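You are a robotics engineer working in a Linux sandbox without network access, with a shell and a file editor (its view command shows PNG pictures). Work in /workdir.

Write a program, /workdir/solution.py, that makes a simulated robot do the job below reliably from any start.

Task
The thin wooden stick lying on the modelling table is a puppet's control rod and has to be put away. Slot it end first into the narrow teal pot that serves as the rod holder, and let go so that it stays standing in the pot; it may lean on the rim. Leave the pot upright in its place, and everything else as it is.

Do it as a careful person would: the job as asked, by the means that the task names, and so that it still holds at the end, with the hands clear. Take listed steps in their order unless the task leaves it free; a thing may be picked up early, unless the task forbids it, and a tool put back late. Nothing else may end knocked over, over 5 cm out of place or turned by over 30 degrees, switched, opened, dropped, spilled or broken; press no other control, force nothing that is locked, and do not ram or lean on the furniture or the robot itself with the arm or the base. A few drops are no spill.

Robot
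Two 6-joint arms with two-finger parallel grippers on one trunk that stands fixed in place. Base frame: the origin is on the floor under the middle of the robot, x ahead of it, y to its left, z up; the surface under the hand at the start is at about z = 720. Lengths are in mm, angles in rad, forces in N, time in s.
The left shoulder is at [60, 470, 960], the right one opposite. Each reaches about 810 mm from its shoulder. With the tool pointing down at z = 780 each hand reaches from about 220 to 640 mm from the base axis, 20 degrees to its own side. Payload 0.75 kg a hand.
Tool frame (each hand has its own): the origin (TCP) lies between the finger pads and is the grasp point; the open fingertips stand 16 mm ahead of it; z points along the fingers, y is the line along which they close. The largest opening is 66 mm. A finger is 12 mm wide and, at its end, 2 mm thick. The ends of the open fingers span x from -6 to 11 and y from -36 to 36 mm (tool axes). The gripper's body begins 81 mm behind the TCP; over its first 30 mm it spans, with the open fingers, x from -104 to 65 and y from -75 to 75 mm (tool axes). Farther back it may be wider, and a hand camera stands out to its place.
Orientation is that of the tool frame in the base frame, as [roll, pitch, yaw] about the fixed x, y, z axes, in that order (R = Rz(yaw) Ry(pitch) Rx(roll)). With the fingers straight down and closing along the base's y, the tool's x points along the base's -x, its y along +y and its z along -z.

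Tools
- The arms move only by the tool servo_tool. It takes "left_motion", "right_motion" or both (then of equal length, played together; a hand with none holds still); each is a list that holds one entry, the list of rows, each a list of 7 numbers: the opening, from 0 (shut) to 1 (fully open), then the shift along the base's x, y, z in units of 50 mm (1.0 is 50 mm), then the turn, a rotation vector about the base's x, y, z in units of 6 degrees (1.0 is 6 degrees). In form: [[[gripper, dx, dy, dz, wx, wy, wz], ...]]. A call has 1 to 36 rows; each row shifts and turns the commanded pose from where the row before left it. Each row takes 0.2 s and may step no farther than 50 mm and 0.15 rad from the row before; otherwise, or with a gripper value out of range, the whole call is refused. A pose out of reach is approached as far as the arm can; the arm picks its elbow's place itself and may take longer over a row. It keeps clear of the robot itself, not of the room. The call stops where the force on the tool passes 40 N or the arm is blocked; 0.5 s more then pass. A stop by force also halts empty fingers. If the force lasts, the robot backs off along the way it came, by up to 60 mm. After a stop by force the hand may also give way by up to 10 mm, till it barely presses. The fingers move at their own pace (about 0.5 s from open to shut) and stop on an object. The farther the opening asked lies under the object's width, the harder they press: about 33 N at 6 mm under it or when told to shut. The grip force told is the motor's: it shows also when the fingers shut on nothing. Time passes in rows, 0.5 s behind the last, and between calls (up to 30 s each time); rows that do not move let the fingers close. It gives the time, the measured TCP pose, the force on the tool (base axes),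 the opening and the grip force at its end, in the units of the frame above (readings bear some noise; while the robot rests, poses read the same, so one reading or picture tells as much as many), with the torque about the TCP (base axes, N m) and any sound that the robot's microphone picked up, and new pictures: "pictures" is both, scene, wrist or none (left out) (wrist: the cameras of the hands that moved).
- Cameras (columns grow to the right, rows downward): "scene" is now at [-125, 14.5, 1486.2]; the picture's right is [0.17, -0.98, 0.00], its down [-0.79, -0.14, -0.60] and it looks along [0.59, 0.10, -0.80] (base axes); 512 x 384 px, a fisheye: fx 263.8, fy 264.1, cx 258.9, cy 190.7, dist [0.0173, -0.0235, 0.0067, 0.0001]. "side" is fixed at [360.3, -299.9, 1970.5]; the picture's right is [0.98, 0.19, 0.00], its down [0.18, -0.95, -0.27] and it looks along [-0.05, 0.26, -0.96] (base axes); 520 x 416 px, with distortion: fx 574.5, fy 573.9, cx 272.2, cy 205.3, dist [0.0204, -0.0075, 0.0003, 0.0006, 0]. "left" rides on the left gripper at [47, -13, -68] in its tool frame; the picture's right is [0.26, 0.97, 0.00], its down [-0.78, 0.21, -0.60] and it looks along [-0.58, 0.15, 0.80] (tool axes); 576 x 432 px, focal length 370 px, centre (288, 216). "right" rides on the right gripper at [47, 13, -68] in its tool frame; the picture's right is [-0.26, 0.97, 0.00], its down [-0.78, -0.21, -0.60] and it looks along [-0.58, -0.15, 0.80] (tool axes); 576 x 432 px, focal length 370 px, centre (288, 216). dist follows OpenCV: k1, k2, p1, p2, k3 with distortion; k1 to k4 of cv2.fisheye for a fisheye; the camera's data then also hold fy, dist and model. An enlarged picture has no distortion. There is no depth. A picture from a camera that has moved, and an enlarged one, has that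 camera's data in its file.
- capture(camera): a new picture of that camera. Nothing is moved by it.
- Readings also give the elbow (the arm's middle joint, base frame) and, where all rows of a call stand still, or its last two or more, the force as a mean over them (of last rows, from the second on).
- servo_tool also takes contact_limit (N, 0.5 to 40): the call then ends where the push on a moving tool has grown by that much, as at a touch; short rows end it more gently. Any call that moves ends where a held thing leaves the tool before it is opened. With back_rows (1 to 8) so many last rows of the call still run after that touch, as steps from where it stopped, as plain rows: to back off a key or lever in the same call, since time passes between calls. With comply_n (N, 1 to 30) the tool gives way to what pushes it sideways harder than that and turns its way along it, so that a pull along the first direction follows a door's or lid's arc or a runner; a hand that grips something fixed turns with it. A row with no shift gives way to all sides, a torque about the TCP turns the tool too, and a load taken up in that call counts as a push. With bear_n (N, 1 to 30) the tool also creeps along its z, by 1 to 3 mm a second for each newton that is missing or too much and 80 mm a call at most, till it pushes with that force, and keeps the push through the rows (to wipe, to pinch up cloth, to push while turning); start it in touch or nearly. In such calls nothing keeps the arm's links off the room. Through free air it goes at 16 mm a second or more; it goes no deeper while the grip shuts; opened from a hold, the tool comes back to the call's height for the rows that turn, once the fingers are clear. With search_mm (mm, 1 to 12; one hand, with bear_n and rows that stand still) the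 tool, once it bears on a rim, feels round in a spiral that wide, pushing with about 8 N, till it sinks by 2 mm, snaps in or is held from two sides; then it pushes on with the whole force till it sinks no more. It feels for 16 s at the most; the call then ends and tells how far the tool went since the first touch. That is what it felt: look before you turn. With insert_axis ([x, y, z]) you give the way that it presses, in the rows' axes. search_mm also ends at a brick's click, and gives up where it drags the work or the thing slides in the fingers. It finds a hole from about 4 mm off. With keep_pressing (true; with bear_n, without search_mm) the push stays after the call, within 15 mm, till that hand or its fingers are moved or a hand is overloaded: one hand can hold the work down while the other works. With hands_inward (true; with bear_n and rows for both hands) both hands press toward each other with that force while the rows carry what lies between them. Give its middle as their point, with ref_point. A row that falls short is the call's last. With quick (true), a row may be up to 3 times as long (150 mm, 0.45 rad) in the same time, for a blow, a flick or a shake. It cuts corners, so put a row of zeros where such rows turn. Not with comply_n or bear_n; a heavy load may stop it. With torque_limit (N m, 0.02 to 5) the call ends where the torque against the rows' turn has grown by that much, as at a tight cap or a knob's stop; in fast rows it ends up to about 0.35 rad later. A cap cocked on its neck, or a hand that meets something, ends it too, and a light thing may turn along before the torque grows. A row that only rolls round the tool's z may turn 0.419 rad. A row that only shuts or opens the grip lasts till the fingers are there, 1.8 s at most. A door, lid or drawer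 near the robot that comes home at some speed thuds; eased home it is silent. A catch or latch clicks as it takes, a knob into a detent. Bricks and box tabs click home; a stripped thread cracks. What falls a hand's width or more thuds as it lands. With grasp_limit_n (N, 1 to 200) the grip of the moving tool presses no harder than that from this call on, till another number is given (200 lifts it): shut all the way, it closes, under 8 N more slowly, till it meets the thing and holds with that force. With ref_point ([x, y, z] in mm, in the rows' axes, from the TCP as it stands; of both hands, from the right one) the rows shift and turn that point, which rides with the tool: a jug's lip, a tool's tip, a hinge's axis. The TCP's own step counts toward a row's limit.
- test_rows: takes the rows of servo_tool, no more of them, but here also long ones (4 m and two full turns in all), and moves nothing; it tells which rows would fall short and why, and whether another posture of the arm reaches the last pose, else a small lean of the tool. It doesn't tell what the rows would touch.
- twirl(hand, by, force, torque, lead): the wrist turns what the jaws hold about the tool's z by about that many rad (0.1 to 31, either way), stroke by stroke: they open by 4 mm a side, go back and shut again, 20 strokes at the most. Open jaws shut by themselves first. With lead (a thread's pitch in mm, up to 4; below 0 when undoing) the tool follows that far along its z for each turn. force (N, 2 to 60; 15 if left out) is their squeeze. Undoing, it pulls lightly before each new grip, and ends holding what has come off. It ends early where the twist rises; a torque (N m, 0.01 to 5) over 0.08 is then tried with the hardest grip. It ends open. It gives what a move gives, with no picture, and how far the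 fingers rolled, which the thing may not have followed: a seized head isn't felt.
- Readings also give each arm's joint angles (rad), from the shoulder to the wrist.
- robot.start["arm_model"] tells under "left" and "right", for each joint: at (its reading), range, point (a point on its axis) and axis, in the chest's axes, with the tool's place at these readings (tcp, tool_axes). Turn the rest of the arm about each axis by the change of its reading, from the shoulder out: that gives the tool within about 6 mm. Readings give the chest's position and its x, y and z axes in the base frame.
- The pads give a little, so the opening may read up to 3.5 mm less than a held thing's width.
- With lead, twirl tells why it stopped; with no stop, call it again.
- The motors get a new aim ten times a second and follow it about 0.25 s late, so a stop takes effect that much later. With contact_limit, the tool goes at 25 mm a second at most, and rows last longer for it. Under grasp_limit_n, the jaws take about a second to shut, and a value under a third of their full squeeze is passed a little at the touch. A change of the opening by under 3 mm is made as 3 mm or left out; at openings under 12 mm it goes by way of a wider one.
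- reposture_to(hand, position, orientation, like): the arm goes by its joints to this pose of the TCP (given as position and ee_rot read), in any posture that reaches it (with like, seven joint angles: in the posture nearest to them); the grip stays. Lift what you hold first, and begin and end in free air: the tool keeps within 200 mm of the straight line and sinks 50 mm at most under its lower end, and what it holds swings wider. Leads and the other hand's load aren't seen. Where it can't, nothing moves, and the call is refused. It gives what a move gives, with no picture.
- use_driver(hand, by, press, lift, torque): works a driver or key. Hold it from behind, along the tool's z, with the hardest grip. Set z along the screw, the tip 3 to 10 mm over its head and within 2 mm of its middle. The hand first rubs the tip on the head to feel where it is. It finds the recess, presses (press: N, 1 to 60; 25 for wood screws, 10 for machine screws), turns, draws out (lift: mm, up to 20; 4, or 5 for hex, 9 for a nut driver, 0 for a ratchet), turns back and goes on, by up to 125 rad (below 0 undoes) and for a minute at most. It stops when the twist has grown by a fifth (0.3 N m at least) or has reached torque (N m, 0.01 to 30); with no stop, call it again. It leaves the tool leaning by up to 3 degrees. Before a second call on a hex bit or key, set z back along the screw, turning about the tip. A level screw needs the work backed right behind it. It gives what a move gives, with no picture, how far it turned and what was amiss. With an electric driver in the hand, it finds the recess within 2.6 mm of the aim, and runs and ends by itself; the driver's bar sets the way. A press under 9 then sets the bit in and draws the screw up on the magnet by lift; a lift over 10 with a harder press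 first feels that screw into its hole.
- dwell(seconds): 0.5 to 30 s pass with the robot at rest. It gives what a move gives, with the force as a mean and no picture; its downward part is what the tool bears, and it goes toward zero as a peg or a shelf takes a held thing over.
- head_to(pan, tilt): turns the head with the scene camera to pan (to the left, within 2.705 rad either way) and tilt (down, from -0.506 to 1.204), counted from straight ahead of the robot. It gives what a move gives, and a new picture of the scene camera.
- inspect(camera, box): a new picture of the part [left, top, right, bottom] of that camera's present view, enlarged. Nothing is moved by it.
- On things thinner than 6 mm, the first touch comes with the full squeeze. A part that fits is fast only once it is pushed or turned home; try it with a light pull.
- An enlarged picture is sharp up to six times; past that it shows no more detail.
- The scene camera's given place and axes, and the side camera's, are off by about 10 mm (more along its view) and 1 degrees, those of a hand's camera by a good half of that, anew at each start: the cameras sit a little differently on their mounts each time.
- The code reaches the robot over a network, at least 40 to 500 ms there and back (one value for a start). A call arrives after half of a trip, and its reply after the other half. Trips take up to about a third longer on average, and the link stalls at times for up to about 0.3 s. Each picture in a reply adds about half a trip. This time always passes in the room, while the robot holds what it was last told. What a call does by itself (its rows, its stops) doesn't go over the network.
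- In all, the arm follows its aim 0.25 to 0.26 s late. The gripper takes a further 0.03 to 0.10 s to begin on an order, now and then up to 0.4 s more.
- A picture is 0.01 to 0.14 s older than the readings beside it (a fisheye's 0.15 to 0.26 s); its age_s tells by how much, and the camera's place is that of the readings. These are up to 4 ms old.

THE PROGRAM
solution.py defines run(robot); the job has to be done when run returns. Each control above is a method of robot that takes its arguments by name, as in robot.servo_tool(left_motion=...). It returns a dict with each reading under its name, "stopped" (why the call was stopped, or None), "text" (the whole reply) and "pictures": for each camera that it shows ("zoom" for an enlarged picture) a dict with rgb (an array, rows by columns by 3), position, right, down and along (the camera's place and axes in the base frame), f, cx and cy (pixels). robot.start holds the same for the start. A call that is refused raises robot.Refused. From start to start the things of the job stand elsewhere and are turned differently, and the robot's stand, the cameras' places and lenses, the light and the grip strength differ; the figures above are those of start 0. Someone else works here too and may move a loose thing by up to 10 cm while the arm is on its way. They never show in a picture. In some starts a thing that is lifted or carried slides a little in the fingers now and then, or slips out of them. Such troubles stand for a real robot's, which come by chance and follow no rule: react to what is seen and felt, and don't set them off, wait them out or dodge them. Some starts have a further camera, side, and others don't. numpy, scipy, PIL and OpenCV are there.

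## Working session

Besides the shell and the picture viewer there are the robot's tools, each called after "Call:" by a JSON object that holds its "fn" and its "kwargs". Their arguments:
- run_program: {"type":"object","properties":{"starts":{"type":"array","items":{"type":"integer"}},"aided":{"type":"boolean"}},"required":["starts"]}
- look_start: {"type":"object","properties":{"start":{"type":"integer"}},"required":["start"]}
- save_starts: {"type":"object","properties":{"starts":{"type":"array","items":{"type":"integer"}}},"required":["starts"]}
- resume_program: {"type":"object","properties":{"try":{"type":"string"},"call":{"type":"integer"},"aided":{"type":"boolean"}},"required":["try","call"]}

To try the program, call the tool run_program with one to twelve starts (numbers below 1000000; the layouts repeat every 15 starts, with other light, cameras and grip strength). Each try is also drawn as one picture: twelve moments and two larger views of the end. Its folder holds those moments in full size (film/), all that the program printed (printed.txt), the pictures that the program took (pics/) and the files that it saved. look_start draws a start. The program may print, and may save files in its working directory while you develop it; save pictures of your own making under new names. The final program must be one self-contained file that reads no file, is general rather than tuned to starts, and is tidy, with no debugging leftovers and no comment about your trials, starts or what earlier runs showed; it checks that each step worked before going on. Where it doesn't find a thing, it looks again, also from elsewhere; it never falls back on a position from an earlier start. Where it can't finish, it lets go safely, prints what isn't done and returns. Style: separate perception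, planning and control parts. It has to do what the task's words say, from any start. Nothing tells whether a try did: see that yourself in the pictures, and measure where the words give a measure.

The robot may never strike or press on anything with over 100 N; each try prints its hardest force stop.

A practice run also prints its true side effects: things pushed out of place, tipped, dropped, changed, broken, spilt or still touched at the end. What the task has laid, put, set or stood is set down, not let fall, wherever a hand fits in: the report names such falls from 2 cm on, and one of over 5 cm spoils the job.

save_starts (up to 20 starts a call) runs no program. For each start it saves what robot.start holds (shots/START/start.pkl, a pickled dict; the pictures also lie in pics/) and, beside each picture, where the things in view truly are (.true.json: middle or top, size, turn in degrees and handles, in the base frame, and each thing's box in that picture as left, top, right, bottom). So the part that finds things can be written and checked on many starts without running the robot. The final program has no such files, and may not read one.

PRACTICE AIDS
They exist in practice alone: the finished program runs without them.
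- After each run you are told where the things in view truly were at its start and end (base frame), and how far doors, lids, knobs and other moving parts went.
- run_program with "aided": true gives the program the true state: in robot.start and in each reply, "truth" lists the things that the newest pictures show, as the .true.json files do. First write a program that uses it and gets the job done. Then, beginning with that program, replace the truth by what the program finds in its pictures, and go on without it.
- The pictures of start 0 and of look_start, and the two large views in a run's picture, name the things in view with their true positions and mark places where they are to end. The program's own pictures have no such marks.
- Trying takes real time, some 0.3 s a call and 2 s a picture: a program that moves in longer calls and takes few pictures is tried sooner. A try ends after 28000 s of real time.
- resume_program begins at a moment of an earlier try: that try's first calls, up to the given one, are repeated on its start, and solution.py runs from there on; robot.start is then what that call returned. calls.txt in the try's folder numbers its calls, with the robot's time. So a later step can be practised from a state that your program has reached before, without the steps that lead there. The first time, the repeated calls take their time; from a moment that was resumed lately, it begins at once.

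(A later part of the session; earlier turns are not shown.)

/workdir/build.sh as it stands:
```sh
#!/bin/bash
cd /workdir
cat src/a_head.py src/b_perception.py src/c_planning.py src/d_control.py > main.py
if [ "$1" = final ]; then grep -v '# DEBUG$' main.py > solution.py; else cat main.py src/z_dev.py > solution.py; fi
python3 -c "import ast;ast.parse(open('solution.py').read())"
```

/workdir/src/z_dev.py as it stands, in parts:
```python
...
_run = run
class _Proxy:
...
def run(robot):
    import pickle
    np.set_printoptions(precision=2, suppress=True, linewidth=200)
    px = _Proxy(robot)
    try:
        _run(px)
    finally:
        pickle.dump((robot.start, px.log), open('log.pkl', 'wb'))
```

Call:
{"fn": "run_program", "kwargs": {"starts": [0,2,1], "aided": true}}

```text
start 0: the program ran to its end; ended at 79 s after 63 calls; force stops 0; side effects: none; picture: runs/004_start0/film.png
truly, at the start (base frame, mm): stirring stick middle [360.0, -105.0, 724.0], turned 0.0 degrees; stirrer pot middle [471.0, 123.0, 760.0], turned 99.0 degrees
truly, at the end (base frame, mm): stirring stick middle [470.0, 124.0, 809.0], turned -175.0 degrees; stirrer pot middle [471.0, 123.0, 760.0], turned 99.0 degrees; chintz square middle [382.0, -372.0, 721.0], its own corners [[282.0, -249.0, 721.0], [257.0, -465.0, 721.0], [476.0, -491.0, 722.0], [500.0, -274.0, 721.0]], 100% lying open; soft clay lump middle [378.0, 452.0, 737.0]; clay bird whistle middle [615.0, 404.0, 757.0], turned -79.0 degrees; clay bird whistle middle [623.0, 258.0, 757.0], turned -76.0 degrees; glue bottle middle [680.0, -350.0, 780.0], turned -90.0 degrees; felt square middle [402.0, -652.0, 720.0], its own corners [[263.0, -545.0, 721.0], [292.0, -781.0, 721.0], [532.0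, -755.0, 721.0], [503.0, -518.0, 721.0]], 100% lying open; clay bird whistle middle [617.0, 558.0, 757.0], turned -81.0 degrees
, 941.0] pot [471.0, 123.0]
   #42 capture right | stick [473.0, 123.0, 856.0] yaw -174.0 tilt 179 z [771.0, 941.0] pot [471.0, 123.0]
measure [array([0, 1]), array([0, 1])] tip [  0.77   1.11 -25.35] axis [ 0.02 -0.02  1.  ] miss 0.1 change [ 0.52  0.66 -3.06] rim [466.09 112.02 800.  ]
   #43 l n2 d[ -1.  -1. -15.] -> [458.4, 124.6, 886.0] F[2.2, -1.1, 4.7] w6.2 
   #44 l n2 d[ -0.   0. -15.] -> [457.9, 124.5, 870.4] F[2.3, -1.5, 4.6] w6.2 
   #45 l n1 d[ 0.  0. -6.] -> [457.6, 124.7, 864.2] F[2.2, -2.3, 4.9] w6.2 
   #46 inspect scene | stick [473.0, 123.0, 820.0] yaw -174.0 tilt 178 z [735.0, 905.0] pot [471.0, 123.0]
   #47 capture right | stick [472.0, 123.0, 820.0] yaw -174.0 tilt 178 z [735.0, 905.0] pot [471.0, 123.0]
measure [array([0, 1]), array([0, 0])] tip [ -0.17   0.05 -63.11] axis [ 0.02 -0.02  1.  ] miss 0.1 change [ 0.76  0.88 -1.95] rim [466.43 112.59 800.  ]
   #48 l n1 d[ 0.  0. -3.] -> [457.1, 124.8, 860.5] F[0.9, -0.4, 5.5] w6.2 
   #49 l n1 d[ 0.  0. -3.] -> [457.0, 124.9, 857.6] F[0.8, -1.5, 5.4] w6.2 
   #50 l n1 d[ 0.  0. -3.] -> [456.7, 125.0, 854.8] F[0.8, -0.9, 5.0] w6.2 
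   #51 l n1 d[ 0.  0. -3.] -> [457.0, 125.0, 853.8] F[1.8, 0.1, 7.4] w6.2 
   #52 l n1 d[ 0.  0. -3.] -> [457.0, 124.4, 853.3] F[-3.6, 1.7, 10.6] w6.2 
   #53 l n1 d[0. 0. 8.] -> [456.3, 124.1, 853.4] F[-1.7, 1.2, 1.3] w6.2 
touched True [ -1.76  -1.88 -73.79]
   #54 inspect scene | stick [472.0, 122.0, 809.0] yaw -175.0 tilt 178 z [724.0, 894.0] pot [471.0, 123.0]
   #55 capture right | stick [471.0, 122.0, 809.0] yaw -175.0 tilt 178 z [724.0, 894.0] pot [471.0, 123.0]
measure [array([0, 1]), array([0, 0])] tip [ -1.07   0.19 -74.64] axis [ 0.02 -0.02  1.  ] miss 0.2 change [ 0.38  1.59 -0.85] rim [466.12 112.12 800.  ]
   #56 l n3 d[0. 0. 0.] -> [455.3, 125.3, 850.4] F[-0.2, 0.4, -0.4] w65.9 
   #57 l n6 d[-36.  80.  67.] -> [420.7, 203.9, 911.2] F[11.1, -5.4, -6.4] w65.9 
   #58 l n2 d[ 0.  0. 49.] -> [416.8, 204.3, 956.2] F[0.1, -0.4, -9.3] w65.9 
   #59 l n29 d[-87. 134.  64.] -> [334.2, 338.6, 1027.1] F[1.1, 0.2, -9.0] w65.9 
   #60 r n22 d[-116. -217.  -20.] -> [330.8, -332.0, 1019.7] F[13.3, 7.8, 4.5] w65.9 
   #61 head_to  | stick [470.0, 124.0, 809.0] yaw -175.0 tilt 179 z [724.0, 894.0] pot [471.0, 123.0]
   #62 inspect scene | stick [470.0, 125.0, 809.0] yaw -175.0 tilt 180 z [724.0, 894.0] pot [471.0, 123.0]
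   #63 inspect scene | stick [470.0, 124.0, 809.0] yaw -175.0 tilt 179 z [724.0, 894.0] pot [471.0, 123.0]
Done: the rod stands in the pot.

start 2: the program ran to its end; ended at 103 s after 68 calls; force stops 0; side effects: none; picture: runs/004_start2/film.png
truly, at the start (base frame, mm): stirring stick middle [360.0, -105.0, 724.0], turned 0.0 degrees; stirrer pot middle [547.0, -102.0, 760.0], turned 100.0 degrees; chintz square middle [382.0, -372.0, 721.0], its own corners [[282.0, -249.0, 721.0], [257.0, -465.0, 721.0], [476.0, -491.0, 722.0], [500.0, -274.0, 721.0]], 100% lying open; glue bottle middle [680.0, -350.0, 780.0], turned -90.0 degrees
truly, at the end (base frame, mm): stirring stick middle [564.0, -92.0, 801.0], turned 158.0 degrees; stirrer pot middle [547.0, -102.0, 760.0], turned 100.0 degrees; soft clay lump middle [378.0, 452.0, 737.0]; chintz square middle [382.0, -372.0, 721.0], its own corners [[282.0, -249.0, 721.0], [257.0, -465.0, 721.0], [476.0, -491.0, 722.0], [500.0, -274.0, 721.0]], 100% lying open; clay bird whistle middle [615.0, 404.0, 757.0], turned -79.0 degrees; clay bird whistle middle [623.0, 258.0, 757.0], turned -76.0 degrees; glue bottle middle [680.0, -350.0, 780.0], turned -90.0 degrees; felt square middle [402.0, -652.0, 720.0], its own corners [[263.0, -545.0, 721.0], [292.0, -781.0, 721.0], [532.0, -755.0, 721.0], [503.0, -518.0, 721.0]], 100% lying open; clay bird whistle middle [617.0, 558.0, 757.0], turned -81.0 degrees
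47 capture left | stick [545.0, -101.0, 857.0] yaw 149.0 tilt 1 z [772.0, 942.0] pot [547.0, -102.0]
measure [array([0, 1]), array([0, 1])] tip [ -1.03   0.6  -20.46] axis [-0.03  0.02  1.  ] miss 0.7 change [ 0.57 -0.4   5.7 ] rim [ 563.21 -116.68  800.  ]
   #48 r n2 d[  1.  -0. -15.] -> [538.3, -112.4, 882.0] F[-4.2, -2.3, 5.2] w6.5 
   #49 r n2 d[  2.   0. -15.] -> [537.9, -113.3, 864.2] F[-13.1, -6.2, 6.5] w6.5 
   #50 r n1 d[ 3.  1. -6.] -> [541.2, -112.4, 857.9] F[-12.4, -4.7, 7.7] w6.5 
   #51 inspect scene | stick [546.0, -102.0, 817.0] yaw 149.0 tilt 1 z [732.0, 902.0] pot [547.0, -102.0]
   #52 capture left | stick [546.0, -102.0, 817.0] yaw 149.0 tilt 1 z [732.0, 902.0] pot [547.0, -102.0]
measure [array([0, 1]), array([0, 1])] tip [  1.68  -1.14 -62.3 ] axis [-0.02  0.03  1.  ] miss 0.9 change [ 2.61 -0.38 -0.86] rim [ 563.09 -116.52  800.  ]
   #53 r n1 d[ 0.  0. -3.] -> [541.7, -112.8, 855.5] F[-10.4, -6.2, 6.8] w6.5 
   #54 r n1 d[ 0.  0. -3.] -> [541.7, -112.8, 852.4] F[-11.2, -5.7, 6.8] w6.5 
   #55 r n1 d[ 0.  0. -3.] -> [542.4, -112.3, 850.3] F[-13.0, -6.4, 7.5] w6.5 
   #56 r n1 d[ 0.  0. -3.] -> [542.7, -112.2, 850.2] F[-11.5, -4.5, 8.1] w6.5 
   #57 r n1 d[ 0.  0. -3.] -> [543.6, -111.6, 850.2] F[-11.5, -4.6, 10.2] w6.5 
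   #58 r n1 d[0. 0. 9.] -> [543.5, -111.4, 850.1] F[-4.9, -2.5, -0.2] w6.5 
touched True [  4.58   1.5  -70.04]
   #59 inspect scene | stick [548.0, -101.0, 809.0] yaw 148.0 tilt 2 z [724.0, 894.0] pot [547.0, -102.0]
   #60 capture left | stick [548.0, -101.0, 809.0] yaw 148.0 tilt 2 z [724.0, 894.0] pot [547.0, -102.0]
measure [array([0, 1]), array([0, 1])] tip [  4.35  -0.29 -70.41] axis [-0.03  0.03  1.  ] miss 0.9 change [-0.19 -2.13 -0.36] rim [ 563.12 -116.86  800.  ]
   #61 r n3 d[0. 0. 0.] -> [542.9, -111.7, 849.3] F[-0.1, 0.5, 0.3] w65.5 
   #62 r n6 d[-47. -83.  49.] -> [497.1, -194.0, 890.4] F[11.5, 6.1, -8.8] w65.5 
   #63 l n23 d[-183.  185.  -21.] -> [331.0, 333.4, 1019.2] F[11.9, -7.6, 4.0] w66.0 
   #64 r n2 d[ 0.  0. 70.] -> [495.1, -194.8, 955.2] F[-3.7, -0.5, -8.6] w65.5 
   #65 r n34 d[-165. -144.   65.] -> [333.0, -338.4, 1033.0] F[0.1, -0.6, -8.7] w65.5 
   #66 head_to  | stick [564.0, -92.0, 801.0] yaw 158.0 tilt 28 z [723.0, 879.0] pot [547.0, -102.0]
   #67 inspect scene | stick [564.0, -92.0, 801.0] yaw 158.0 tilt 28 z [723.0, 879.0] pot [547.0, -102.0]
   #68 inspect scene | stick [564.0, -92.0, 801.0] yaw 158.0 tilt 28 z [723.0, 879.0] pot [547.0, -102.0]
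Done: the rod stands in the pot.

start 1: the program ran to its end; ended at 102 s after 72 calls; force stops 0; side effects: none; picture: runs/004_start1/film.png
truly, at the start (base frame, mm): stirring stick middle [360.0, -105.0, 724.0], turned 0.0 degrees; stirrer pot middle [642.0, 66.0, 760.0], turned 7.0 degrees; chintz square middle [382.0, -372.0, 721.0], its own corners [[282.0, -249.0, 721.0], [257.0, -465.0, 721.0], [476.0, -491.0, 722.0], [500.0, -274.0, 721.0]], 100% lying open
truly, at the end (base frame, mm): stirring stick middle [643.0, 47.0, 801.0], turned -161.0 degrees; stirrer pot middle [642.0, 66.0, 760.0], turned 7.0 degrees; chintz square middle [382.0, -372.0, 721.0], its own corners [[282.0, -249.0, 721.0], [257.0, -465.0, 721.0], [476.0, -491.0, 722.0], [500.0, -274.0, 721.0]], 100% lying open; soft clay lump middle [378.0, 452.0, 737.0]; clay bird whistle middle [615.0, 404.0, 757.0], turned -79.0 degrees; clay bird whistle middle [623.0, 258.0, 757.0], turned -76.0 degrees; glue bottle middle [680.0, -350.0, 780.0], turned -90.0 degrees; felt square middle [402.0, -652.0, 720.0], its own corners [[263.0, -545.0, 721.0], [292.0, -782.0, 721.0], [532.0, -755.0, 721.0], [503.0, -518.0, 721.0]], 100% lying open
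, -2.2, 3.9] w6.6 
   #51 inspect scene | stick [645.0, 62.0, 855.0] yaw -158.0 tilt 178 z [770.0, 940.0] pot [642.0, 66.0]
   #52 capture right | stick [645.0, 62.0, 854.0] yaw -158.0 tilt 178 z [769.0, 939.0] pot [642.0, 66.0]
measure [array([0, 1]), array([0, 1])] tip [  2.15  -1.58 -20.26] axis [-0.05 -0.02  1.  ] miss 0.4 change [ 2.7  -1.05  4.59] rim [654.88  68.9  800.  ]
   #53 l n2 d[ -2.   1. -15.] -> [633.6, 72.0, 885.7] F[4.0, -2.2, 4.2] w6.6 
   #54 l n2 d[ -1.   0. -15.] -> [632.8, 72.6, 870.2] F[5.5, -2.8, 3.5] w6.6 
   #55 l n1 d[ -0.  -0. -11.] -> [632.1, 72.6, 858.7] F[3.4, -1.4, 3.1] w6.6 
   #56 inspect scene | stick [644.0, 63.0, 815.0] yaw -158.0 tilt 178 z [730.0, 900.0] pot [642.0, 66.0]
   #57 capture right | stick [644.0, 63.0, 815.0] yaw -158.0 tilt 178 z [730.0, 900.0] pot [642.0, 66.0]
measure [array([0, 1]), array([0, 1])] tip [  2.11  -1.05 -66.08] axis [-0.02 -0.02  1.  ] miss 0.3 change [ 2.48 -1.26 -4.07] rim [654.88  68.92 800.  ]
   #58 l n1 d[ 0.  0. -3.] -> [632.2, 72.8, 855.9] F[3.6, -1.9, 4.3] w6.6 
   #59 l n1 d[ 0.  0. -3.] -> [632.0, 73.1, 853.4] F[3.7, -3.0, 4.0] w6.6 
   #60 l n1 d[ 0.  0. -3.] -> [632.3, 73.3, 851.9] F[-2.7, 1.8, 6.6] w6.2 
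   #61 l n1 d[ 0.  0. -3.] -> [632.6, 73.1, 851.8] F[0.9, 0.3, 5.2] w6.2 
   #62 l n1 d[0. 0. 7.] -> [632.3, 73.4, 851.8] F[-0.8, 0.7, 3.8] w6.2 
touched True [  1.68  -1.01 -73.07]
   #63 inspect scene | stick [644.0, 63.0, 809.0] yaw -168.0 tilt 178 z [724.0, 894.0] pot [642.0, 66.0]
   #64 capture right | stick [644.0, 63.0, 809.0] yaw -169.0 tilt 178 z [724.0, 894.0] pot [642.0, 66.0]
measure [array([0, 1]), array([0, 1])] tip [  2.12  -1.33 -73.66] axis [-0.02 -0.01  1.  ] miss 0.1 change [ 0.48 -0.54 -0.59] rim [654.93  68.7  800.  ]
   #65 l n3 d[0. 0. 0.] -> [631.2, 74.1, 849.3] F[-5.7, 3.4, 3.0] w65.9 
   #66 l n6 d[-46.  75.  67.] -> [585.1, 147.3, 899.0] F[18.0, -8.5, -6.7] w65.9 
   #67 l n2 d[ 0.  0. 61.] -> [583.9, 147.7, 953.9] F[-3.4, 0.8, -7.9] w65.9 
   #68 l n24 d[-254.  191.   66.] -> [337.4, 336.9, 1046.4] F[14.6, -5.5, 4.3] w65.9 
   #69 r n21 d[-197. -164.  -19.] -> [332.8, -334.1, 1020.4] F[12.8, 7.5, 5.0] w65.9 
   #70 head_to  | stick [643.0, 47.0, 801.0] yaw -161.0 tilt 153 z [724.0, 879.0] pot [642.0, 66.0]
   #71 inspect scene | stick [643.0, 47.0, 801.0] yaw -161.0 tilt 153 z [724.0, 879.0] pot [642.0, 66.0]
   #72 inspect scene | stick [643.0, 47.0, 801.0] yaw -161.0 tilt 153 z [724.0, 879.0] pot [642.0, 66.0]
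Done: the rod stands in the pot.
```

View /workdir/runs/004_start1/film.png

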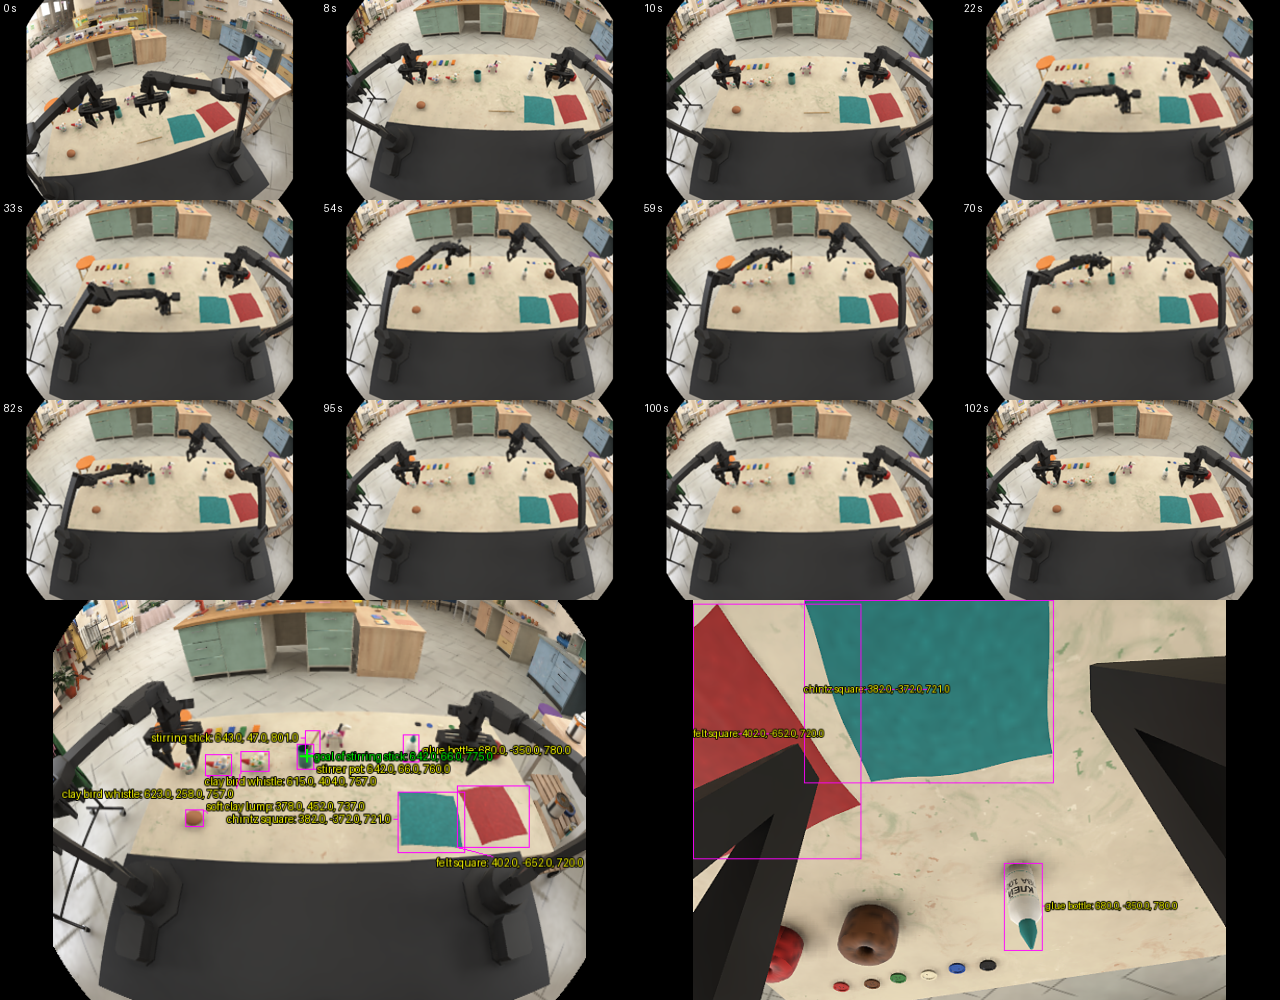

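```bash
cd /workdir; python3 - <<'E'
s=open('src/z_dev.py').read()
s=s.replace('''    px = _Proxy(robot)
    try:
        _run(px)
    finally:
''','''    import io, contextlib
    px = _Proxy(robot); buf = io.StringIO()
    try:
        with contextlib.redirect_stdout(buf):
            _run(px)
    finally:
        open('trace.txt', 'w').write(buf.getvalue())
        print('\\n'.join(l[:150] for l in buf.getvalue().splitlines() if l[:1].isupper()))
''')
open('src/z_dev.py','w').write(s)
E
./build.sh
```

```text
(no output)
```

Call:
{"fn": "run_program", "kwargs": {"starts": [3,4,5,6,7,8,9,10,11,12,13,14], "aided": true}}

```text
start 3: the program ran to its end; ended at 99 s after 72 calls; force stops 0; side effects: none; picture: runs/005_start3/film.png
truly, at the start (base frame, mm): stirring stick middle [360.0, -155.0, 724.0], turned 0.0 degrees; stirrer pot middle [552.0, -101.0, 760.0], turned 96.0 degrees; chintz square middle [382.0, -422.0, 721.0], its own corners [[282.0, -299.0, 721.0], [257.0, -515.0, 721.0], [476.0, -541.0, 722.0], [500.0, -324.0, 721.0]], 100% lying open; clay bird whistle middle [623.0, 208.0, 757.0], turned -76.0 degrees; glue bottle middle [680.0, -400.0, 780.0], turned -90.0 degrees
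truly, at the end (base frame, mm): stirring stick middle [571.0, -100.0, 801.0], turned 154.0 degrees; stirrer pot middle [552.0, -101.0, 760.0], turned 96.0 degrees; soft clay lump middle [378.0, 402.0, 737.0]; chintz square middle [382.0, -422.0, 721.0], its own corners [[282.0, -299.0, 721.0], [257.0, -515.0, 721.0], [476.0, -541.0, 722.0], [500.0, -324.0, 721.0]], 100% lying open; clay bird whistle middle [615.0, 354.0, 757.0], turned -79.0 degrees; clay bird whistle middle [623.0, 208.0, 757.0], turned -76.0 degrees; clay bird whistle middle [617.0, 508.0, 757.0], turned -81.0 degrees; glue bottle middle [680.0, -400.0, 780.0], turned -90.0 degrees
Setback: the rod is not where it was.
Done: the rod stands in the pot.

start 4: the program ran to its end; ended at 116 s after 76 calls; force stops 0; side effects: none; picture: runs/005_start4/film.png
truly, at the start (base frame, mm): stirring stick middle [360.0, -105.0, 724.0], turned 0.0 degrees; stirrer pot middle [548.0, 99.0, 760.0], turned -152.0 degrees; clay bird whistle middle [623.0, 258.0, 757.0], turned -76.0 degrees; chintz square middle [382.0, -372.0, 721.0], its own corners [[282.0, -249.0, 721.0], [257.0, -465.0, 721.0], [476.0, -491.0, 722.0], [500.0, -274.0, 721.0]], 100% lying open; soft clay lump middle [378.0, 452.0, 737.0]
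truly, at the end (base frame, mm): stirring stick middle [550.0, 118.0, 802.0], turned 45.0 degrees; stirrer pot middle [548.0, 99.0, 760.0], turned -152.0 degrees; soft clay lump middle [378.0, 452.0, 737.0]; chintz square middle [382.0, -372.0, 721.0], its own corners [[282.0, -249.0, 721.0], [257.0, -465.0, 721.0], [476.0, -491.0, 722.0], [500.0, -274.0, 721.0]], 100% lying open; clay bird whistle middle [615.0, 404.0, 757.0], turned -79.0 degrees; clay bird whistle middle [623.0, 258.0, 757.0], turned -76.0 degrees; clay bird whistle middle [617.0, 558.0, 757.0], turned -81.0 degrees; glue bottle middle [680.0, -350.0, 780.0], turned -90.0 degrees
Setback: the rod is not where it was.
Done: the rod stands in the pot.

start 5: the program ran to its end; ended at 99 s after 65 calls; force stops 0; side effects: none; picture: runs/005_start5/film.png
truly, at the start (base frame, mm): stirring stick middle [360.0, -105.0, 724.0], turned 0.0 degrees; stirrer pot middle [557.0, -66.0, 760.0], turned 26.0 degrees; chintz square middle [382.0, -372.0, 721.0], its own corners [[282.0, -249.0, 721.0], [257.0, -465.0, 721.0], [476.0, -491.0, 722.0], [500.0, -274.0, 721.0]], 100% lying open; clay bird whistle middle [623.0, 258.0, 757.0], turned -76.0 degrees; soft clay lump middle [378.0, 452.0, 737.0]; glue bottle middle [680.0, -350.0, 780.0], turned -90.0 degrees
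truly, at the end (base frame, mm): stirring stick middle [554.0, -46.0, 801.0], turned 146.0 degrees; stirrer pot middle [557.0, -66.0, 760.0], turned 26.0 degrees; soft clay lump middle [378.0, 452.0, 737.0]; chintz square middle [382.0, -372.0, 721.0], its own corners [[282.0, -249.0, 721.0], [257.0, -465.0, 721.0], [476.0, -491.0, 722.0], [500.0, -274.0, 721.0]], 100% lying open; clay bird whistle middle [615.0, 404.0, 757.0], turned -79.0 degrees; clay bird whistle middle [623.0, 258.0, 757.0], turned -76.0 degrees; clay bird whistle middle [617.0, 558.0, 757.0], turned -81.0 degrees; glue bottle middle [680.0, -350.0, 780.0], turned -90.0 degrees
Done: the rod stands in the pot.

start 6: the program ran to its end; ended at 122 s after 90 calls; force stops 0; side effects: none; picture: runs/005_start6/film.png
truly, at the start (base frame, mm): stirring stick middle [360.0, -55.0, 724.0], turned 0.0 degrees; stirrer pot middle [457.0, -35.0, 760.0], turned 10.0 degrees; chintz square middle [382.0, -322.0, 721.0], its own corners [[282.0, -199.0, 721.0], [257.0, -415.0, 721.0], [476.0, -441.0, 722.0], [500.0, -224.0, 721.0]], 100% lying open; glue bottle middle [680.0, -300.0, 780.0], turned -90.0 degrees
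truly, at the end (base frame, mm): stirring stick middle [471.0, -21.0, 801.0], turned -177.0 degrees; stirrer pot middle [457.0, -35.0, 760.0], turned 10.0 degrees; chintz square middle [382.0, -322.0, 721.0], its own corners [[282.0, -199.0, 721.0], [257.0, -415.0, 721.0], [476.0, -441.0, 722.0], [500.0, -224.0, 721.0]], 100% lying open; soft clay lump middle [378.0, 502.0, 737.0]; clay bird whistle middle [623.0, 308.0, 757.0], turned -76.0 degrees; clay bird whistle middle [615.0, 454.0, 757.0], turned -79.0 degrees; felt square middle [402.0, -602.0, 720.0], its own corners [[263.0, -495.0, 721.0], [292.0, -732.0, 721.0], [532.0, -705.0, 721.0], [503.0, -468.0, 721.0]], 100% lying open; glue bottle middle [680.0, -300.0, 780.0], turned -90.0 degrees
Setback: the right arm stopped in row 6 (right hand): the held thing left the tool; the commanded pose is now the measured one.
Done: the rod stands in the pot.

start 7: the program ran to its end; ended at 131 s after 74 calls; force stops 0; side effects: none; picture: runs/005_start7/film.png
truly, at the start (base frame, mm): stirring stick middle [360.0, -155.0, 724.0], turned 0.0 degrees; stirrer pot middle [571.0, -136.0, 760.0], turned -158.0 degrees; chintz square middle [382.0, -422.0, 721.0], its own corners [[282.0, -299.0, 721.0], [257.0, -515.0, 721.0], [476.0, -541.0, 722.0], [500.0, -324.0, 721.0]], 100% lying open; glue bottle middle [680.0, -400.0, 780.0], turned -90.0 degrees; clay bird whistle middle [623.0, 208.0, 757.0], turned -76.0 degrees; felt square middle [402.0, -702.0, 720.0], its own corners [[263.0, -595.0, 721.0], [292.0, -832.0, 721.0], [532.0, -805.0, 721.0], [503.0, -568.0, 721.0]], 100% lying open
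truly, at the end (base frame, mm): stirring stick middle [559.0, -120.0, 801.0], turned 92.0 degrees; stirrer pot middle [571.0, -136.0, 760.0], turned -158.0 degrees; soft clay lump middle [378.0, 402.0, 737.0]; chintz square middle [382.0, -422.0, 721.0], its own corners [[282.0, -299.0, 721.0], [257.0, -515.0, 721.0], [476.0, -541.0, 722.0], [500.0, -324.0, 721.0]], 100% lying open; clay bird whistle middle [615.0, 354.0, 757.0], turned -79.0 degrees; clay bird whistle middle [623.0, 208.0, 757.0], turned -76.0 degrees; clay bird whistle middle [617.0, 508.0, 757.0], turned -81.0 degrees; glue bottle middle [680.0, -400.0, 780.0], turned -90.0 degrees
Setback: the rod is not where it was.
Done: the rod stands in the pot.

start 8: the program ran to its end; ended at 99 s after 70 calls; force stops 0; side effects: none; picture: runs/005_start8/film.png
truly, at the start (base frame, mm): stirring stick middle [360.0, -105.0, 724.0], turned 0.0 degrees; stirrer pot middle [499.0, 68.0, 760.0], turned 11.0 degrees; clay bird whistle middle [623.0, 258.0, 757.0], turned -76.0 degrees; soft clay lump middle [378.0, 452.0, 737.0]; chintz square middle [382.0, -372.0, 721.0], its own corners [[282.0, -249.0, 721.0], [257.0, -465.0, 721.0], [476.0, -491.0, 722.0], [500.0, -274.0, 721.0]], 100% lying open
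truly, at the end (base frame, mm): stirring stick middle [502.0, 88.0, 802.0], turned -93.0 degrees; stirrer pot middle [499.0, 68.0, 760.0], turned 11.0 degrees; soft clay lump middle [378.0, 452.0, 737.0]; chintz square middle [382.0, -372.0, 721.0], its own corners [[282.0, -249.0, 721.0], [257.0, -465.0, 721.0], [476.0, -491.0, 722.0], [500.0, -274.0, 721.0]], 100% lying open; clay bird whistle middle [615.0, 404.0, 757.0], turned -79.0 degrees; clay bird whistle middle [623.0, 258.0, 757.0], turned -76.0 degrees; clay bird whistle middle [617.0, 558.0, 757.0], turned -81.0 degrees; glue bottle middle [680.0, -350.0, 780.0], turned -90.0 degrees
Setback: the rod is not where it was.
Setback: the right arm stopped in row 1 (right hand): the held thing left the tool; the commanded pose is now the measured one.
Done: the rod stands in the pot.

start 9: the program ran to its end; ended at 118 s after 85 calls; force stops 0; side effects: none; picture: runs/005_start9/film.png
truly, at the start (base frame, mm): stirring stick middle [410.0, -155.0, 724.0], turned 0.0 degrees; stirrer pot middle [612.0, 52.0, 760.0], turned -140.0 degrees
truly, at the end (base frame, mm): stirring stick middle [597.0, 65.0, 801.0], turned 66.0 degrees; stirrer pot middle [612.0, 52.0, 760.0], turned -140.0 degrees; soft clay lump middle [428.0, 402.0, 737.0]; chintz square middle [432.0, -422.0, 721.0], its own corners [[332.0, -299.0, 721.0], [307.0, -515.0, 721.0], [526.0, -541.0, 722.0], [550.0, -324.0, 721.0]], 100% lying open; clay bird whistle middle [665.0, 354.0, 757.0], turned -79.0 degrees; clay bird whistle middle [673.0, 208.0, 757.0], turned -76.0 degrees
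Setback: the rod is not where it was.
Done: the rod stands in the pot.

start 10: the program ran to its end; ended at 97 s after 67 calls; force stops 0; side effects: none; picture: runs/005_start10/film.png
truly, at the start (base frame, mm): stirring stick middle [360.0, -105.0, 724.0], turned 0.0 degrees; stirrer pot middle [508.0, -44.0, 760.0], turned 50.0 degrees; chintz square middle [382.0, -372.0, 721.0], its own corners [[282.0, -249.0, 721.0], [257.0, -465.0, 721.0], [476.0, -491.0, 722.0], [500.0, -274.0, 721.0]], 100% lying open; clay bird whistle middle [623.0, 258.0, 757.0], turned -76.0 degrees
truly, at the end (base frame, mm): stirring stick middle [502.0, -47.0, 809.0], turned 175.0 degrees; stirrer pot middle [508.0, -44.0, 760.0], turned 50.0 degrees; soft clay lump middle [378.0, 452.0, 737.0]; chintz square middle [382.0, -372.0, 721.0], its own corners [[282.0, -249.0, 721.0], [257.0, -465.0, 721.0], [476.0, -491.0, 722.0], [500.0, -274.0, 721.0]], 100% lying open; clay bird whistle middle [615.0, 404.0, 757.0], turned -79.0 degrees; clay bird whistle middle [623.0, 258.0, 757.0], turned -76.0 degrees; glue bottle middle [680.0, -350.0, 780.0], turned -90.0 degrees; clay bird whistle middle [617.0, 558.0, 757.0], turned -81.0 degrees; felt square middle [402.0, -652.0, 720.0], its own corners [[263.0, -545.0, 721.0], [292.0, -782.0, 721.0], [532.0, -755.0, 721.0], [503.0, -518.0, 721.0]], 100% lying open
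Done: the rod stands in the pot.

start 11: the program ran to its end; ended at 82 s after 62 calls; force stops 0; side effects: none; picture: runs/005_start11/film.png
truly, at the start (base frame, mm): stirring stick middle [360.0, -155.0, 724.0], turned 0.0 degrees; stirrer pot middle [596.0, -59.0, 760.0], turned -125.0 degrees; chintz square middle [382.0, -422.0, 721.0], its own corners [[282.0, -299.0, 721.0], [257.0, -515.0, 721.0], [476.0, -541.0, 722.0], [500.0, -324.0, 721.0]], 100% lying open; glue bottle middle [680.0, -400.0, 780.0], turned -90.0 degrees; puppet pony middle [750.0, -113.0, 775.0], turned -90.0 degrees
truly, at the end (base frame, mm): stirring stick middle [615.0, -55.0, 801.0], turned 140.0 degrees; stirrer pot middle [596.0, -59.0, 760.0], turned -125.0 degrees; soft clay lump middle [378.0, 402.0, 737.0]; chintz square middle [382.0, -422.0, 721.0], its own corners [[282.0, -299.0, 721.0], [257.0, -515.0, 721.0], [476.0, -541.0, 722.0], [500.0, -324.0, 721.0]], 100% lying open; clay bird whistle middle [615.0, 354.0, 757.0], turned -79.0 degrees; clay bird whistle middle [623.0, 208.0, 757.0], turned -76.0 degrees; clay bird whistle middle [617.0, 508.0, 757.0], turned -81.0 degrees; glue bottle middle [680.0, -400.0, 780.0], turned -90.0 degrees
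Done: the rod stands in the pot.

start 12: the program ran to its end; ended at 91 s after 61 calls; force stops 0; side effects: none; picture: runs/005_start12/film.png
truly, at the start (base frame, mm): stirring stick middle [410.0, -105.0, 724.0], turned 0.0 degrees; stirrer pot middle [490.0, 90.0, 760.0], turned 23.0 degrees; chintz square middle [432.0, -372.0, 721.0], its own corners [[332.0, -249.0, 721.0], [307.0, -465.0, 721.0], [526.0, -491.0, 722.0], [550.0, -274.0, 721.0]], 100% lying open
truly, at the end (base frame, mm): stirring stick middle [476.0, 105.0, 801.0], turned 174.0 degrees; stirrer pot middle [490.0, 90.0, 760.0], turned 23.0 degrees; soft clay lump middle [428.0, 452.0, 737.0]; chintz square middle [432.0, -372.0, 721.0], its own corners [[332.0, -249.0, 721.0], [307.0, -465.0, 721.0], [526.0, -491.0, 722.0], [550.0, -274.0, 721.0]], 100% lying open; clay bird whistle middle [665.0, 404.0, 757.0], turned -79.0 degrees; clay bird whistle middle [673.0, 258.0, 757.0], turned -76.0 degrees
Done: the rod stands in the pot.

start 13: the program ran to its end; ended at 94 s after 66 calls; force stops 0; side effects: none; picture: runs/005_start13/film.png
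truly, at the start (base frame, mm): stirring stick middle [410.0, -155.0, 724.0], turned 0.0 degrees; stirrer pot middle [571.0, 71.0, 760.0], turned 24.0 degrees; chintz square middle [432.0, -422.0, 721.0], its own corners [[332.0, -299.0, 721.0], [307.0, -515.0, 721.0], [526.0, -541.0, 722.0], [550.0, -324.0, 721.0]], 100% lying open
truly, at the end (base frame, mm): stirring stick middle [558.0, 88.0, 806.0], turned 156.0 degrees; stirrer pot middle [571.0, 71.0, 760.0], turned 24.0 degrees; soft clay lump middle [428.0, 402.0, 737.0]; chintz square middle [432.0, -422.0, 721.0], its own corners [[332.0, -299.0, 721.0], [307.0, -515.0, 721.0], [526.0, -541.0, 722.0], [550.0, -324.0, 721.0]], 100% lying open; clay bird whistle middle [665.0, 354.0, 757.0], turned -79.0 degrees; clay bird whistle middle [673.0, 208.0, 757.0], turned -76.0 degrees
Done: the rod stands in the pot.

start 14: the program ran to its end; ended at 85 s after 67 calls; force stops 0; side effects: none; picture: runs/005_start14/film.png
truly, at the start (base frame, mm): stirring stick middle [360.0, -55.0, 724.0], turned 0.0 degrees; stirrer pot middle [554.0, 175.0, 760.0], turned 94.0 degrees; clay bird whistle middle [623.0, 308.0, 757.0], turned -76.0 degrees; soft clay lump middle [378.0, 502.0, 737.0]; clay bird whistle middle [615.0, 454.0, 757.0], turned -79.0 degrees; chintz square middle [382.0, -322.0, 721.0], its own corners [[282.0, -199.0, 721.0], [257.0, -415.0, 721.0], [476.0, -441.0, 722.0], [500.0, -224.0, 721.0]], 100% lying open
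truly, at the end (base frame, mm): stirring stick middle [573.0, 180.0, 801.0], turned -119.0 degrees; stirrer pot middle [554.0, 175.0, 760.0], turned 94.0 degrees; chintz square middle [382.0, -322.0, 721.0], its own corners [[282.0, -199.0, 721.0], [257.0, -415.0, 721.0], [476.0, -441.0, 722.0], [500.0, -224.0, 721.0]], 100% lying open; soft clay lump middle [378.0, 502.0, 737.0]; clay bird whistle middle [623.0, 308.0, 757.0], turned -76.0 degrees; clay bird whistle middle [615.0, 454.0, 757.0], turned -79.0 degrees; felt square middle [402.0, -602.0, 720.0], its own corners [[263.0, -495.0, 721.0], [292.0, -731.0, 721.0], [532.0, -705.0, 721.0], [503.0, -468.0, 721.0]], 100% lying open; glue bottle middle [680.0, -300.0, 780.0], turned -90.0 degrees
Done: the rod stands in the pot.
```

```bash
cd /workdir; for s in 3 4 7 9; do echo == $s; grep -B1 -E '^Setback' runs/005_start$s/trace.txt | cut -c1-130; done; echo == 6; grep -B6 -A7 -E '^Setback' runs/005_start6/trace.txt | cut -c1-150; echo == 8; grep -B9 -A6 -E '^Setback: the right' runs/005_start8/trace.txt | cut -c1-150; echo; for s in 3 4 5 6 7 8 9 10 11 12 13 14; do echo $s $(grep -c measure runs/005_start$s/trace.txt) $(grep -m1 '^measure' runs/005_start$s/trace.txt | sed 's/array//g' | cut -c1-135); done
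```

```text
== 3
   #12 capture right | stick [348.0, -65.0, 724.0] yaw 1.0 tilt 90 z [718.0, 729.0] pot [552.0, -101.0]
Setback: the rod is not where it was.
== 4
   #13 capture left | stick [433.0, -108.0, 724.0] yaw 180.0 tilt 90 z [718.0, 729.0] pot [548.0, 99.0]
Setback: the rod is not where it was.
== 7
   #12 capture right | stick [417.0, -194.0, 724.0] yaw 0.0 tilt 90 z [718.0, 729.0] pot [571.0, -136.0]
Setback: the rod is not where it was.
== 9
   #16 capture right | stick [468.0, -188.0, 724.0] yaw 0.0 tilt 90 z [718.0, 729.0] pot [612.0, 52.0]
Setback: the rod is not where it was.
== 6
   #21 r n1 d[ 0.  0. -3.] -> [359.0, -97.3, 736.3] F[-9.3, -11.2, 15.3] w33.4 
   #22 r n1 d[ 0.  0. -3.] -> [359.2, -97.3, 736.2] F[-13.0, -16.7, 22.0] w33.7 
   #23 r n1 d[0. 0. 9.] -> [359.1, -97.3, 736.2] F[-3.6, -4.5, 5.0] w33.7 
   #24 r n3 d[0. 0. 0.] -> [359.5, -97.7, 736.1] F[-6.2, -5.7, 2.4] w6.5 
gripped [ 1.38  0.56 -1.54] 6.5
   #25 r n6 d[ 0.  0. 80.] -> [355.6, -100.7, 797.9] F[2.7, 2.2, -0.1] w0.0 stopped in row 6 (right hand): the held thing left the tool; the commanded
Setback: the right arm stopped in row 6 (right hand): the held thing left the tool; the commanded pose is now the measured one.
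   #26 r n5 d[  0.   0. 162.] -> [356.8, -100.1, 945.2] F[1.2, 1.8, -9.0] w0.0 
   #27 r n24 d[ -27. -238.   75.] -> [334.9, -332.0, 1034.5] F[11.7, 7.3, 1.2] w65.8 
   #28 head_to  | stick [358.0, -63.0, 724.0] yaw 1.0 tilt 90 z [718.0, 729.0] pot [457.0, -35.0]
   #29 inspect scene | stick [358.0, -63.0, 724.0] yaw 1.0 tilt 90 z [718.0, 729.0] pot [457.0, -35.0]
   #30 inspect scene | stick [358.0, -63.0, 724.0] yaw 1.0 tilt 90 z [718.0, 729.0] pot [457.0, -35.0]
   #31 head_to  | stick [358.0, -63.0, 724.0] yaw 1.0 tilt 90 z [718.0, 729.0] pot [457.0, -35.0]
   #32 inspect scene | stick [358.0, -63.0, 724.0] yaw 1.0 tilt 90 z [718.0, 729.0] pot [457.0, -35.0]
== 8
   #57 inspect scene | stick [514.0, 77.0, 817.0] yaw 89.0 tilt 4 z [732.0, 902.0] pot [499.0, 68.0]
   #58 capture left | stick [514.0, 77.0, 817.0] yaw 89.0 tilt 4 z [732.0, 902.0] pot [499.0, 68.0]
measure [array([0, 1]), array([0, 0])] tip [ 21.09   5.5  -45.78] axis [-0.14  0.04  0.99] miss 1.6 change [ 20.66   6.13 -20.52] rim [506.82  83.1  8
   #59 r n2 d[-15.  -4. -15.] -> [504.2, 62.2, 855.1] F[14.5, 13.1, 0.2] w6.5 
   #60 r n1 d[-11.  -2.  -8.] -> [495.8, 59.4, 854.9] F[13.7, 11.1, 3.5] w6.8 
   #61 r n1 d[-6. -0. -8.] -> [489.6, 60.7, 853.8] F[12.5, 10.3, 7.1] w7.4 
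   #62 r n1 d[-3. -2. -7.] -> [487.6, 60.1, 852.8] F[9.5, 8.6, 10.9] w7.8 
   #63 r n1 d[-2. -2. -7.] -> [486.2, 59.2, 851.9] F[7.8, 5.4, 13.4] w7.8 
   #64 r n1 d[-1. -2. -6.] -> [477.0, 55.3, 820.8] F[1.1, 2.2, -0.2] w0.0 stopped in row 1 (right hand): the held thing left the tool; the commanded p
Setback: the right arm stopped in row 1 (right hand): the held thing left the tool; the commanded pose is now the measured one.
   #65 l n31 d[-178.   24.  -21.] -> [332.0, 338.4, 1022.7] F[12.4, -5.3, 4.5] w65.9 
   #66 r n4 d[  0.   0. 139.] -> [478.0, 57.4, 942.2] F[-0.9, -2.1, -7.6] w0.0 
   #67 r n34 d[-148. -396.   78.] -> [335.4, -334.3, 1047.8] F[12.4, 7.1, 3.2] w65.5 
   #68 head_to  | stick [502.0, 88.0, 802.0] yaw -93.0 tilt 27 z [724.0, 879.0] pot [499.0, 68.0]
   #69 inspect scene | stick [502.0, 88.0, 802.0] yaw -93.0 tilt 27 z [724.0, 879.0] pot [499.0, 68.0]
   #70 inspect scene | stick [502.0, 88.0, 802.0] yaw -93.0 tilt 27 z [724.0, 879.0] pot [499.0, 68.0]

3 6 measure [([1, 0]), ([1, 0])] tip [ 9.86 -13.11 66.72] axis [ 0.02 -0.02 1. ] miss 0.1 change [ 4.84 -16.41 2.16] rim [ 555.44 -1
4 6 measure [([1, 1]), ([1, 0])] tip [-10.15 -11.27 63.77] axis [0.01 0.08 1. ] miss 0.3 change [-14.27 -9.02 5.4 ] rim [535.32 87.31
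5 6 measure [([1, 1]), ([1, 0])] tip [ 1.67 -18.5 58.42] axis [-0.02 0.04 1. ] miss 0.5 change [ -6.24 -20.1 -3.51] rim [541.02 -79
6 8 measure [([1, 1]), ([1, 0])] tip [-2.92 11.57 52.35] axis [0.04 0.02 1. ] miss 0.4 change [-4.3 8.92 8.28] rim [448.42 -23.97 800.
7 6 measure [([1, 1]), ([1, 0])] tip [ 3.26 12.1 63.36] axis [-0.05 0.06 1. ] miss 0.3 change [-3.09 9.67 3.2 ] rim [ 559.12 -127.72
8 6 measure [([1, 0]), ([1, 0])] tip [14. 15.49 60.7 ] axis [-0. 0.05 1. ] miss 0.3 change [14.51 15.96 3.23] rim [507.5 82.75 80
9 6 measure [([1, 0]), ([1, 1])] tip [ 30.74 -21.02 64.26] axis [-0.05 0.15 0.99] miss 1.3 change [ 23.16 -21.77 3.24] rim [635. 31
10 6 measure [([1, 0]), ([1, 1])] tip [61.52 0.55 66.44] axis [-0.06 -0.05 1. ] miss 1.1 change [56.59 -2.87 4.08] rim [549.75 -52.27 80
11 6 measure [([1, 0]), ([1, 1])] tip [ 9.57 -8.83 55.37] axis [-0.03 0.11 0.99] miss 0.5 change [ 7.03 -13.5 -3.41] rim [608.56 -70.97
12 6 measure [([1, 1]), ([1, 0])] tip [-4.9 9.87 59.5 ] axis [0.01 0.09 1. ] miss 0.6 change [-7.34 13.43 1.73] rim [484.27 103.45 800.
13 6 measure [([1, 0]), ([1, 1])] tip [28.36 8.58 51.52] axis [0.01 0.03 1. ] miss 0.3 change [23.15 10.42 1.69] rim [589.59 83.73 800.
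14 7 measure [([1, 0]), ([1, 0])] tip [ 4.99 16.09 79.28] axis [-0.04 -0.08 1. ] miss 0.3 change [ 2.91 17.2 6.25] rim [561.63 192.69 80
```

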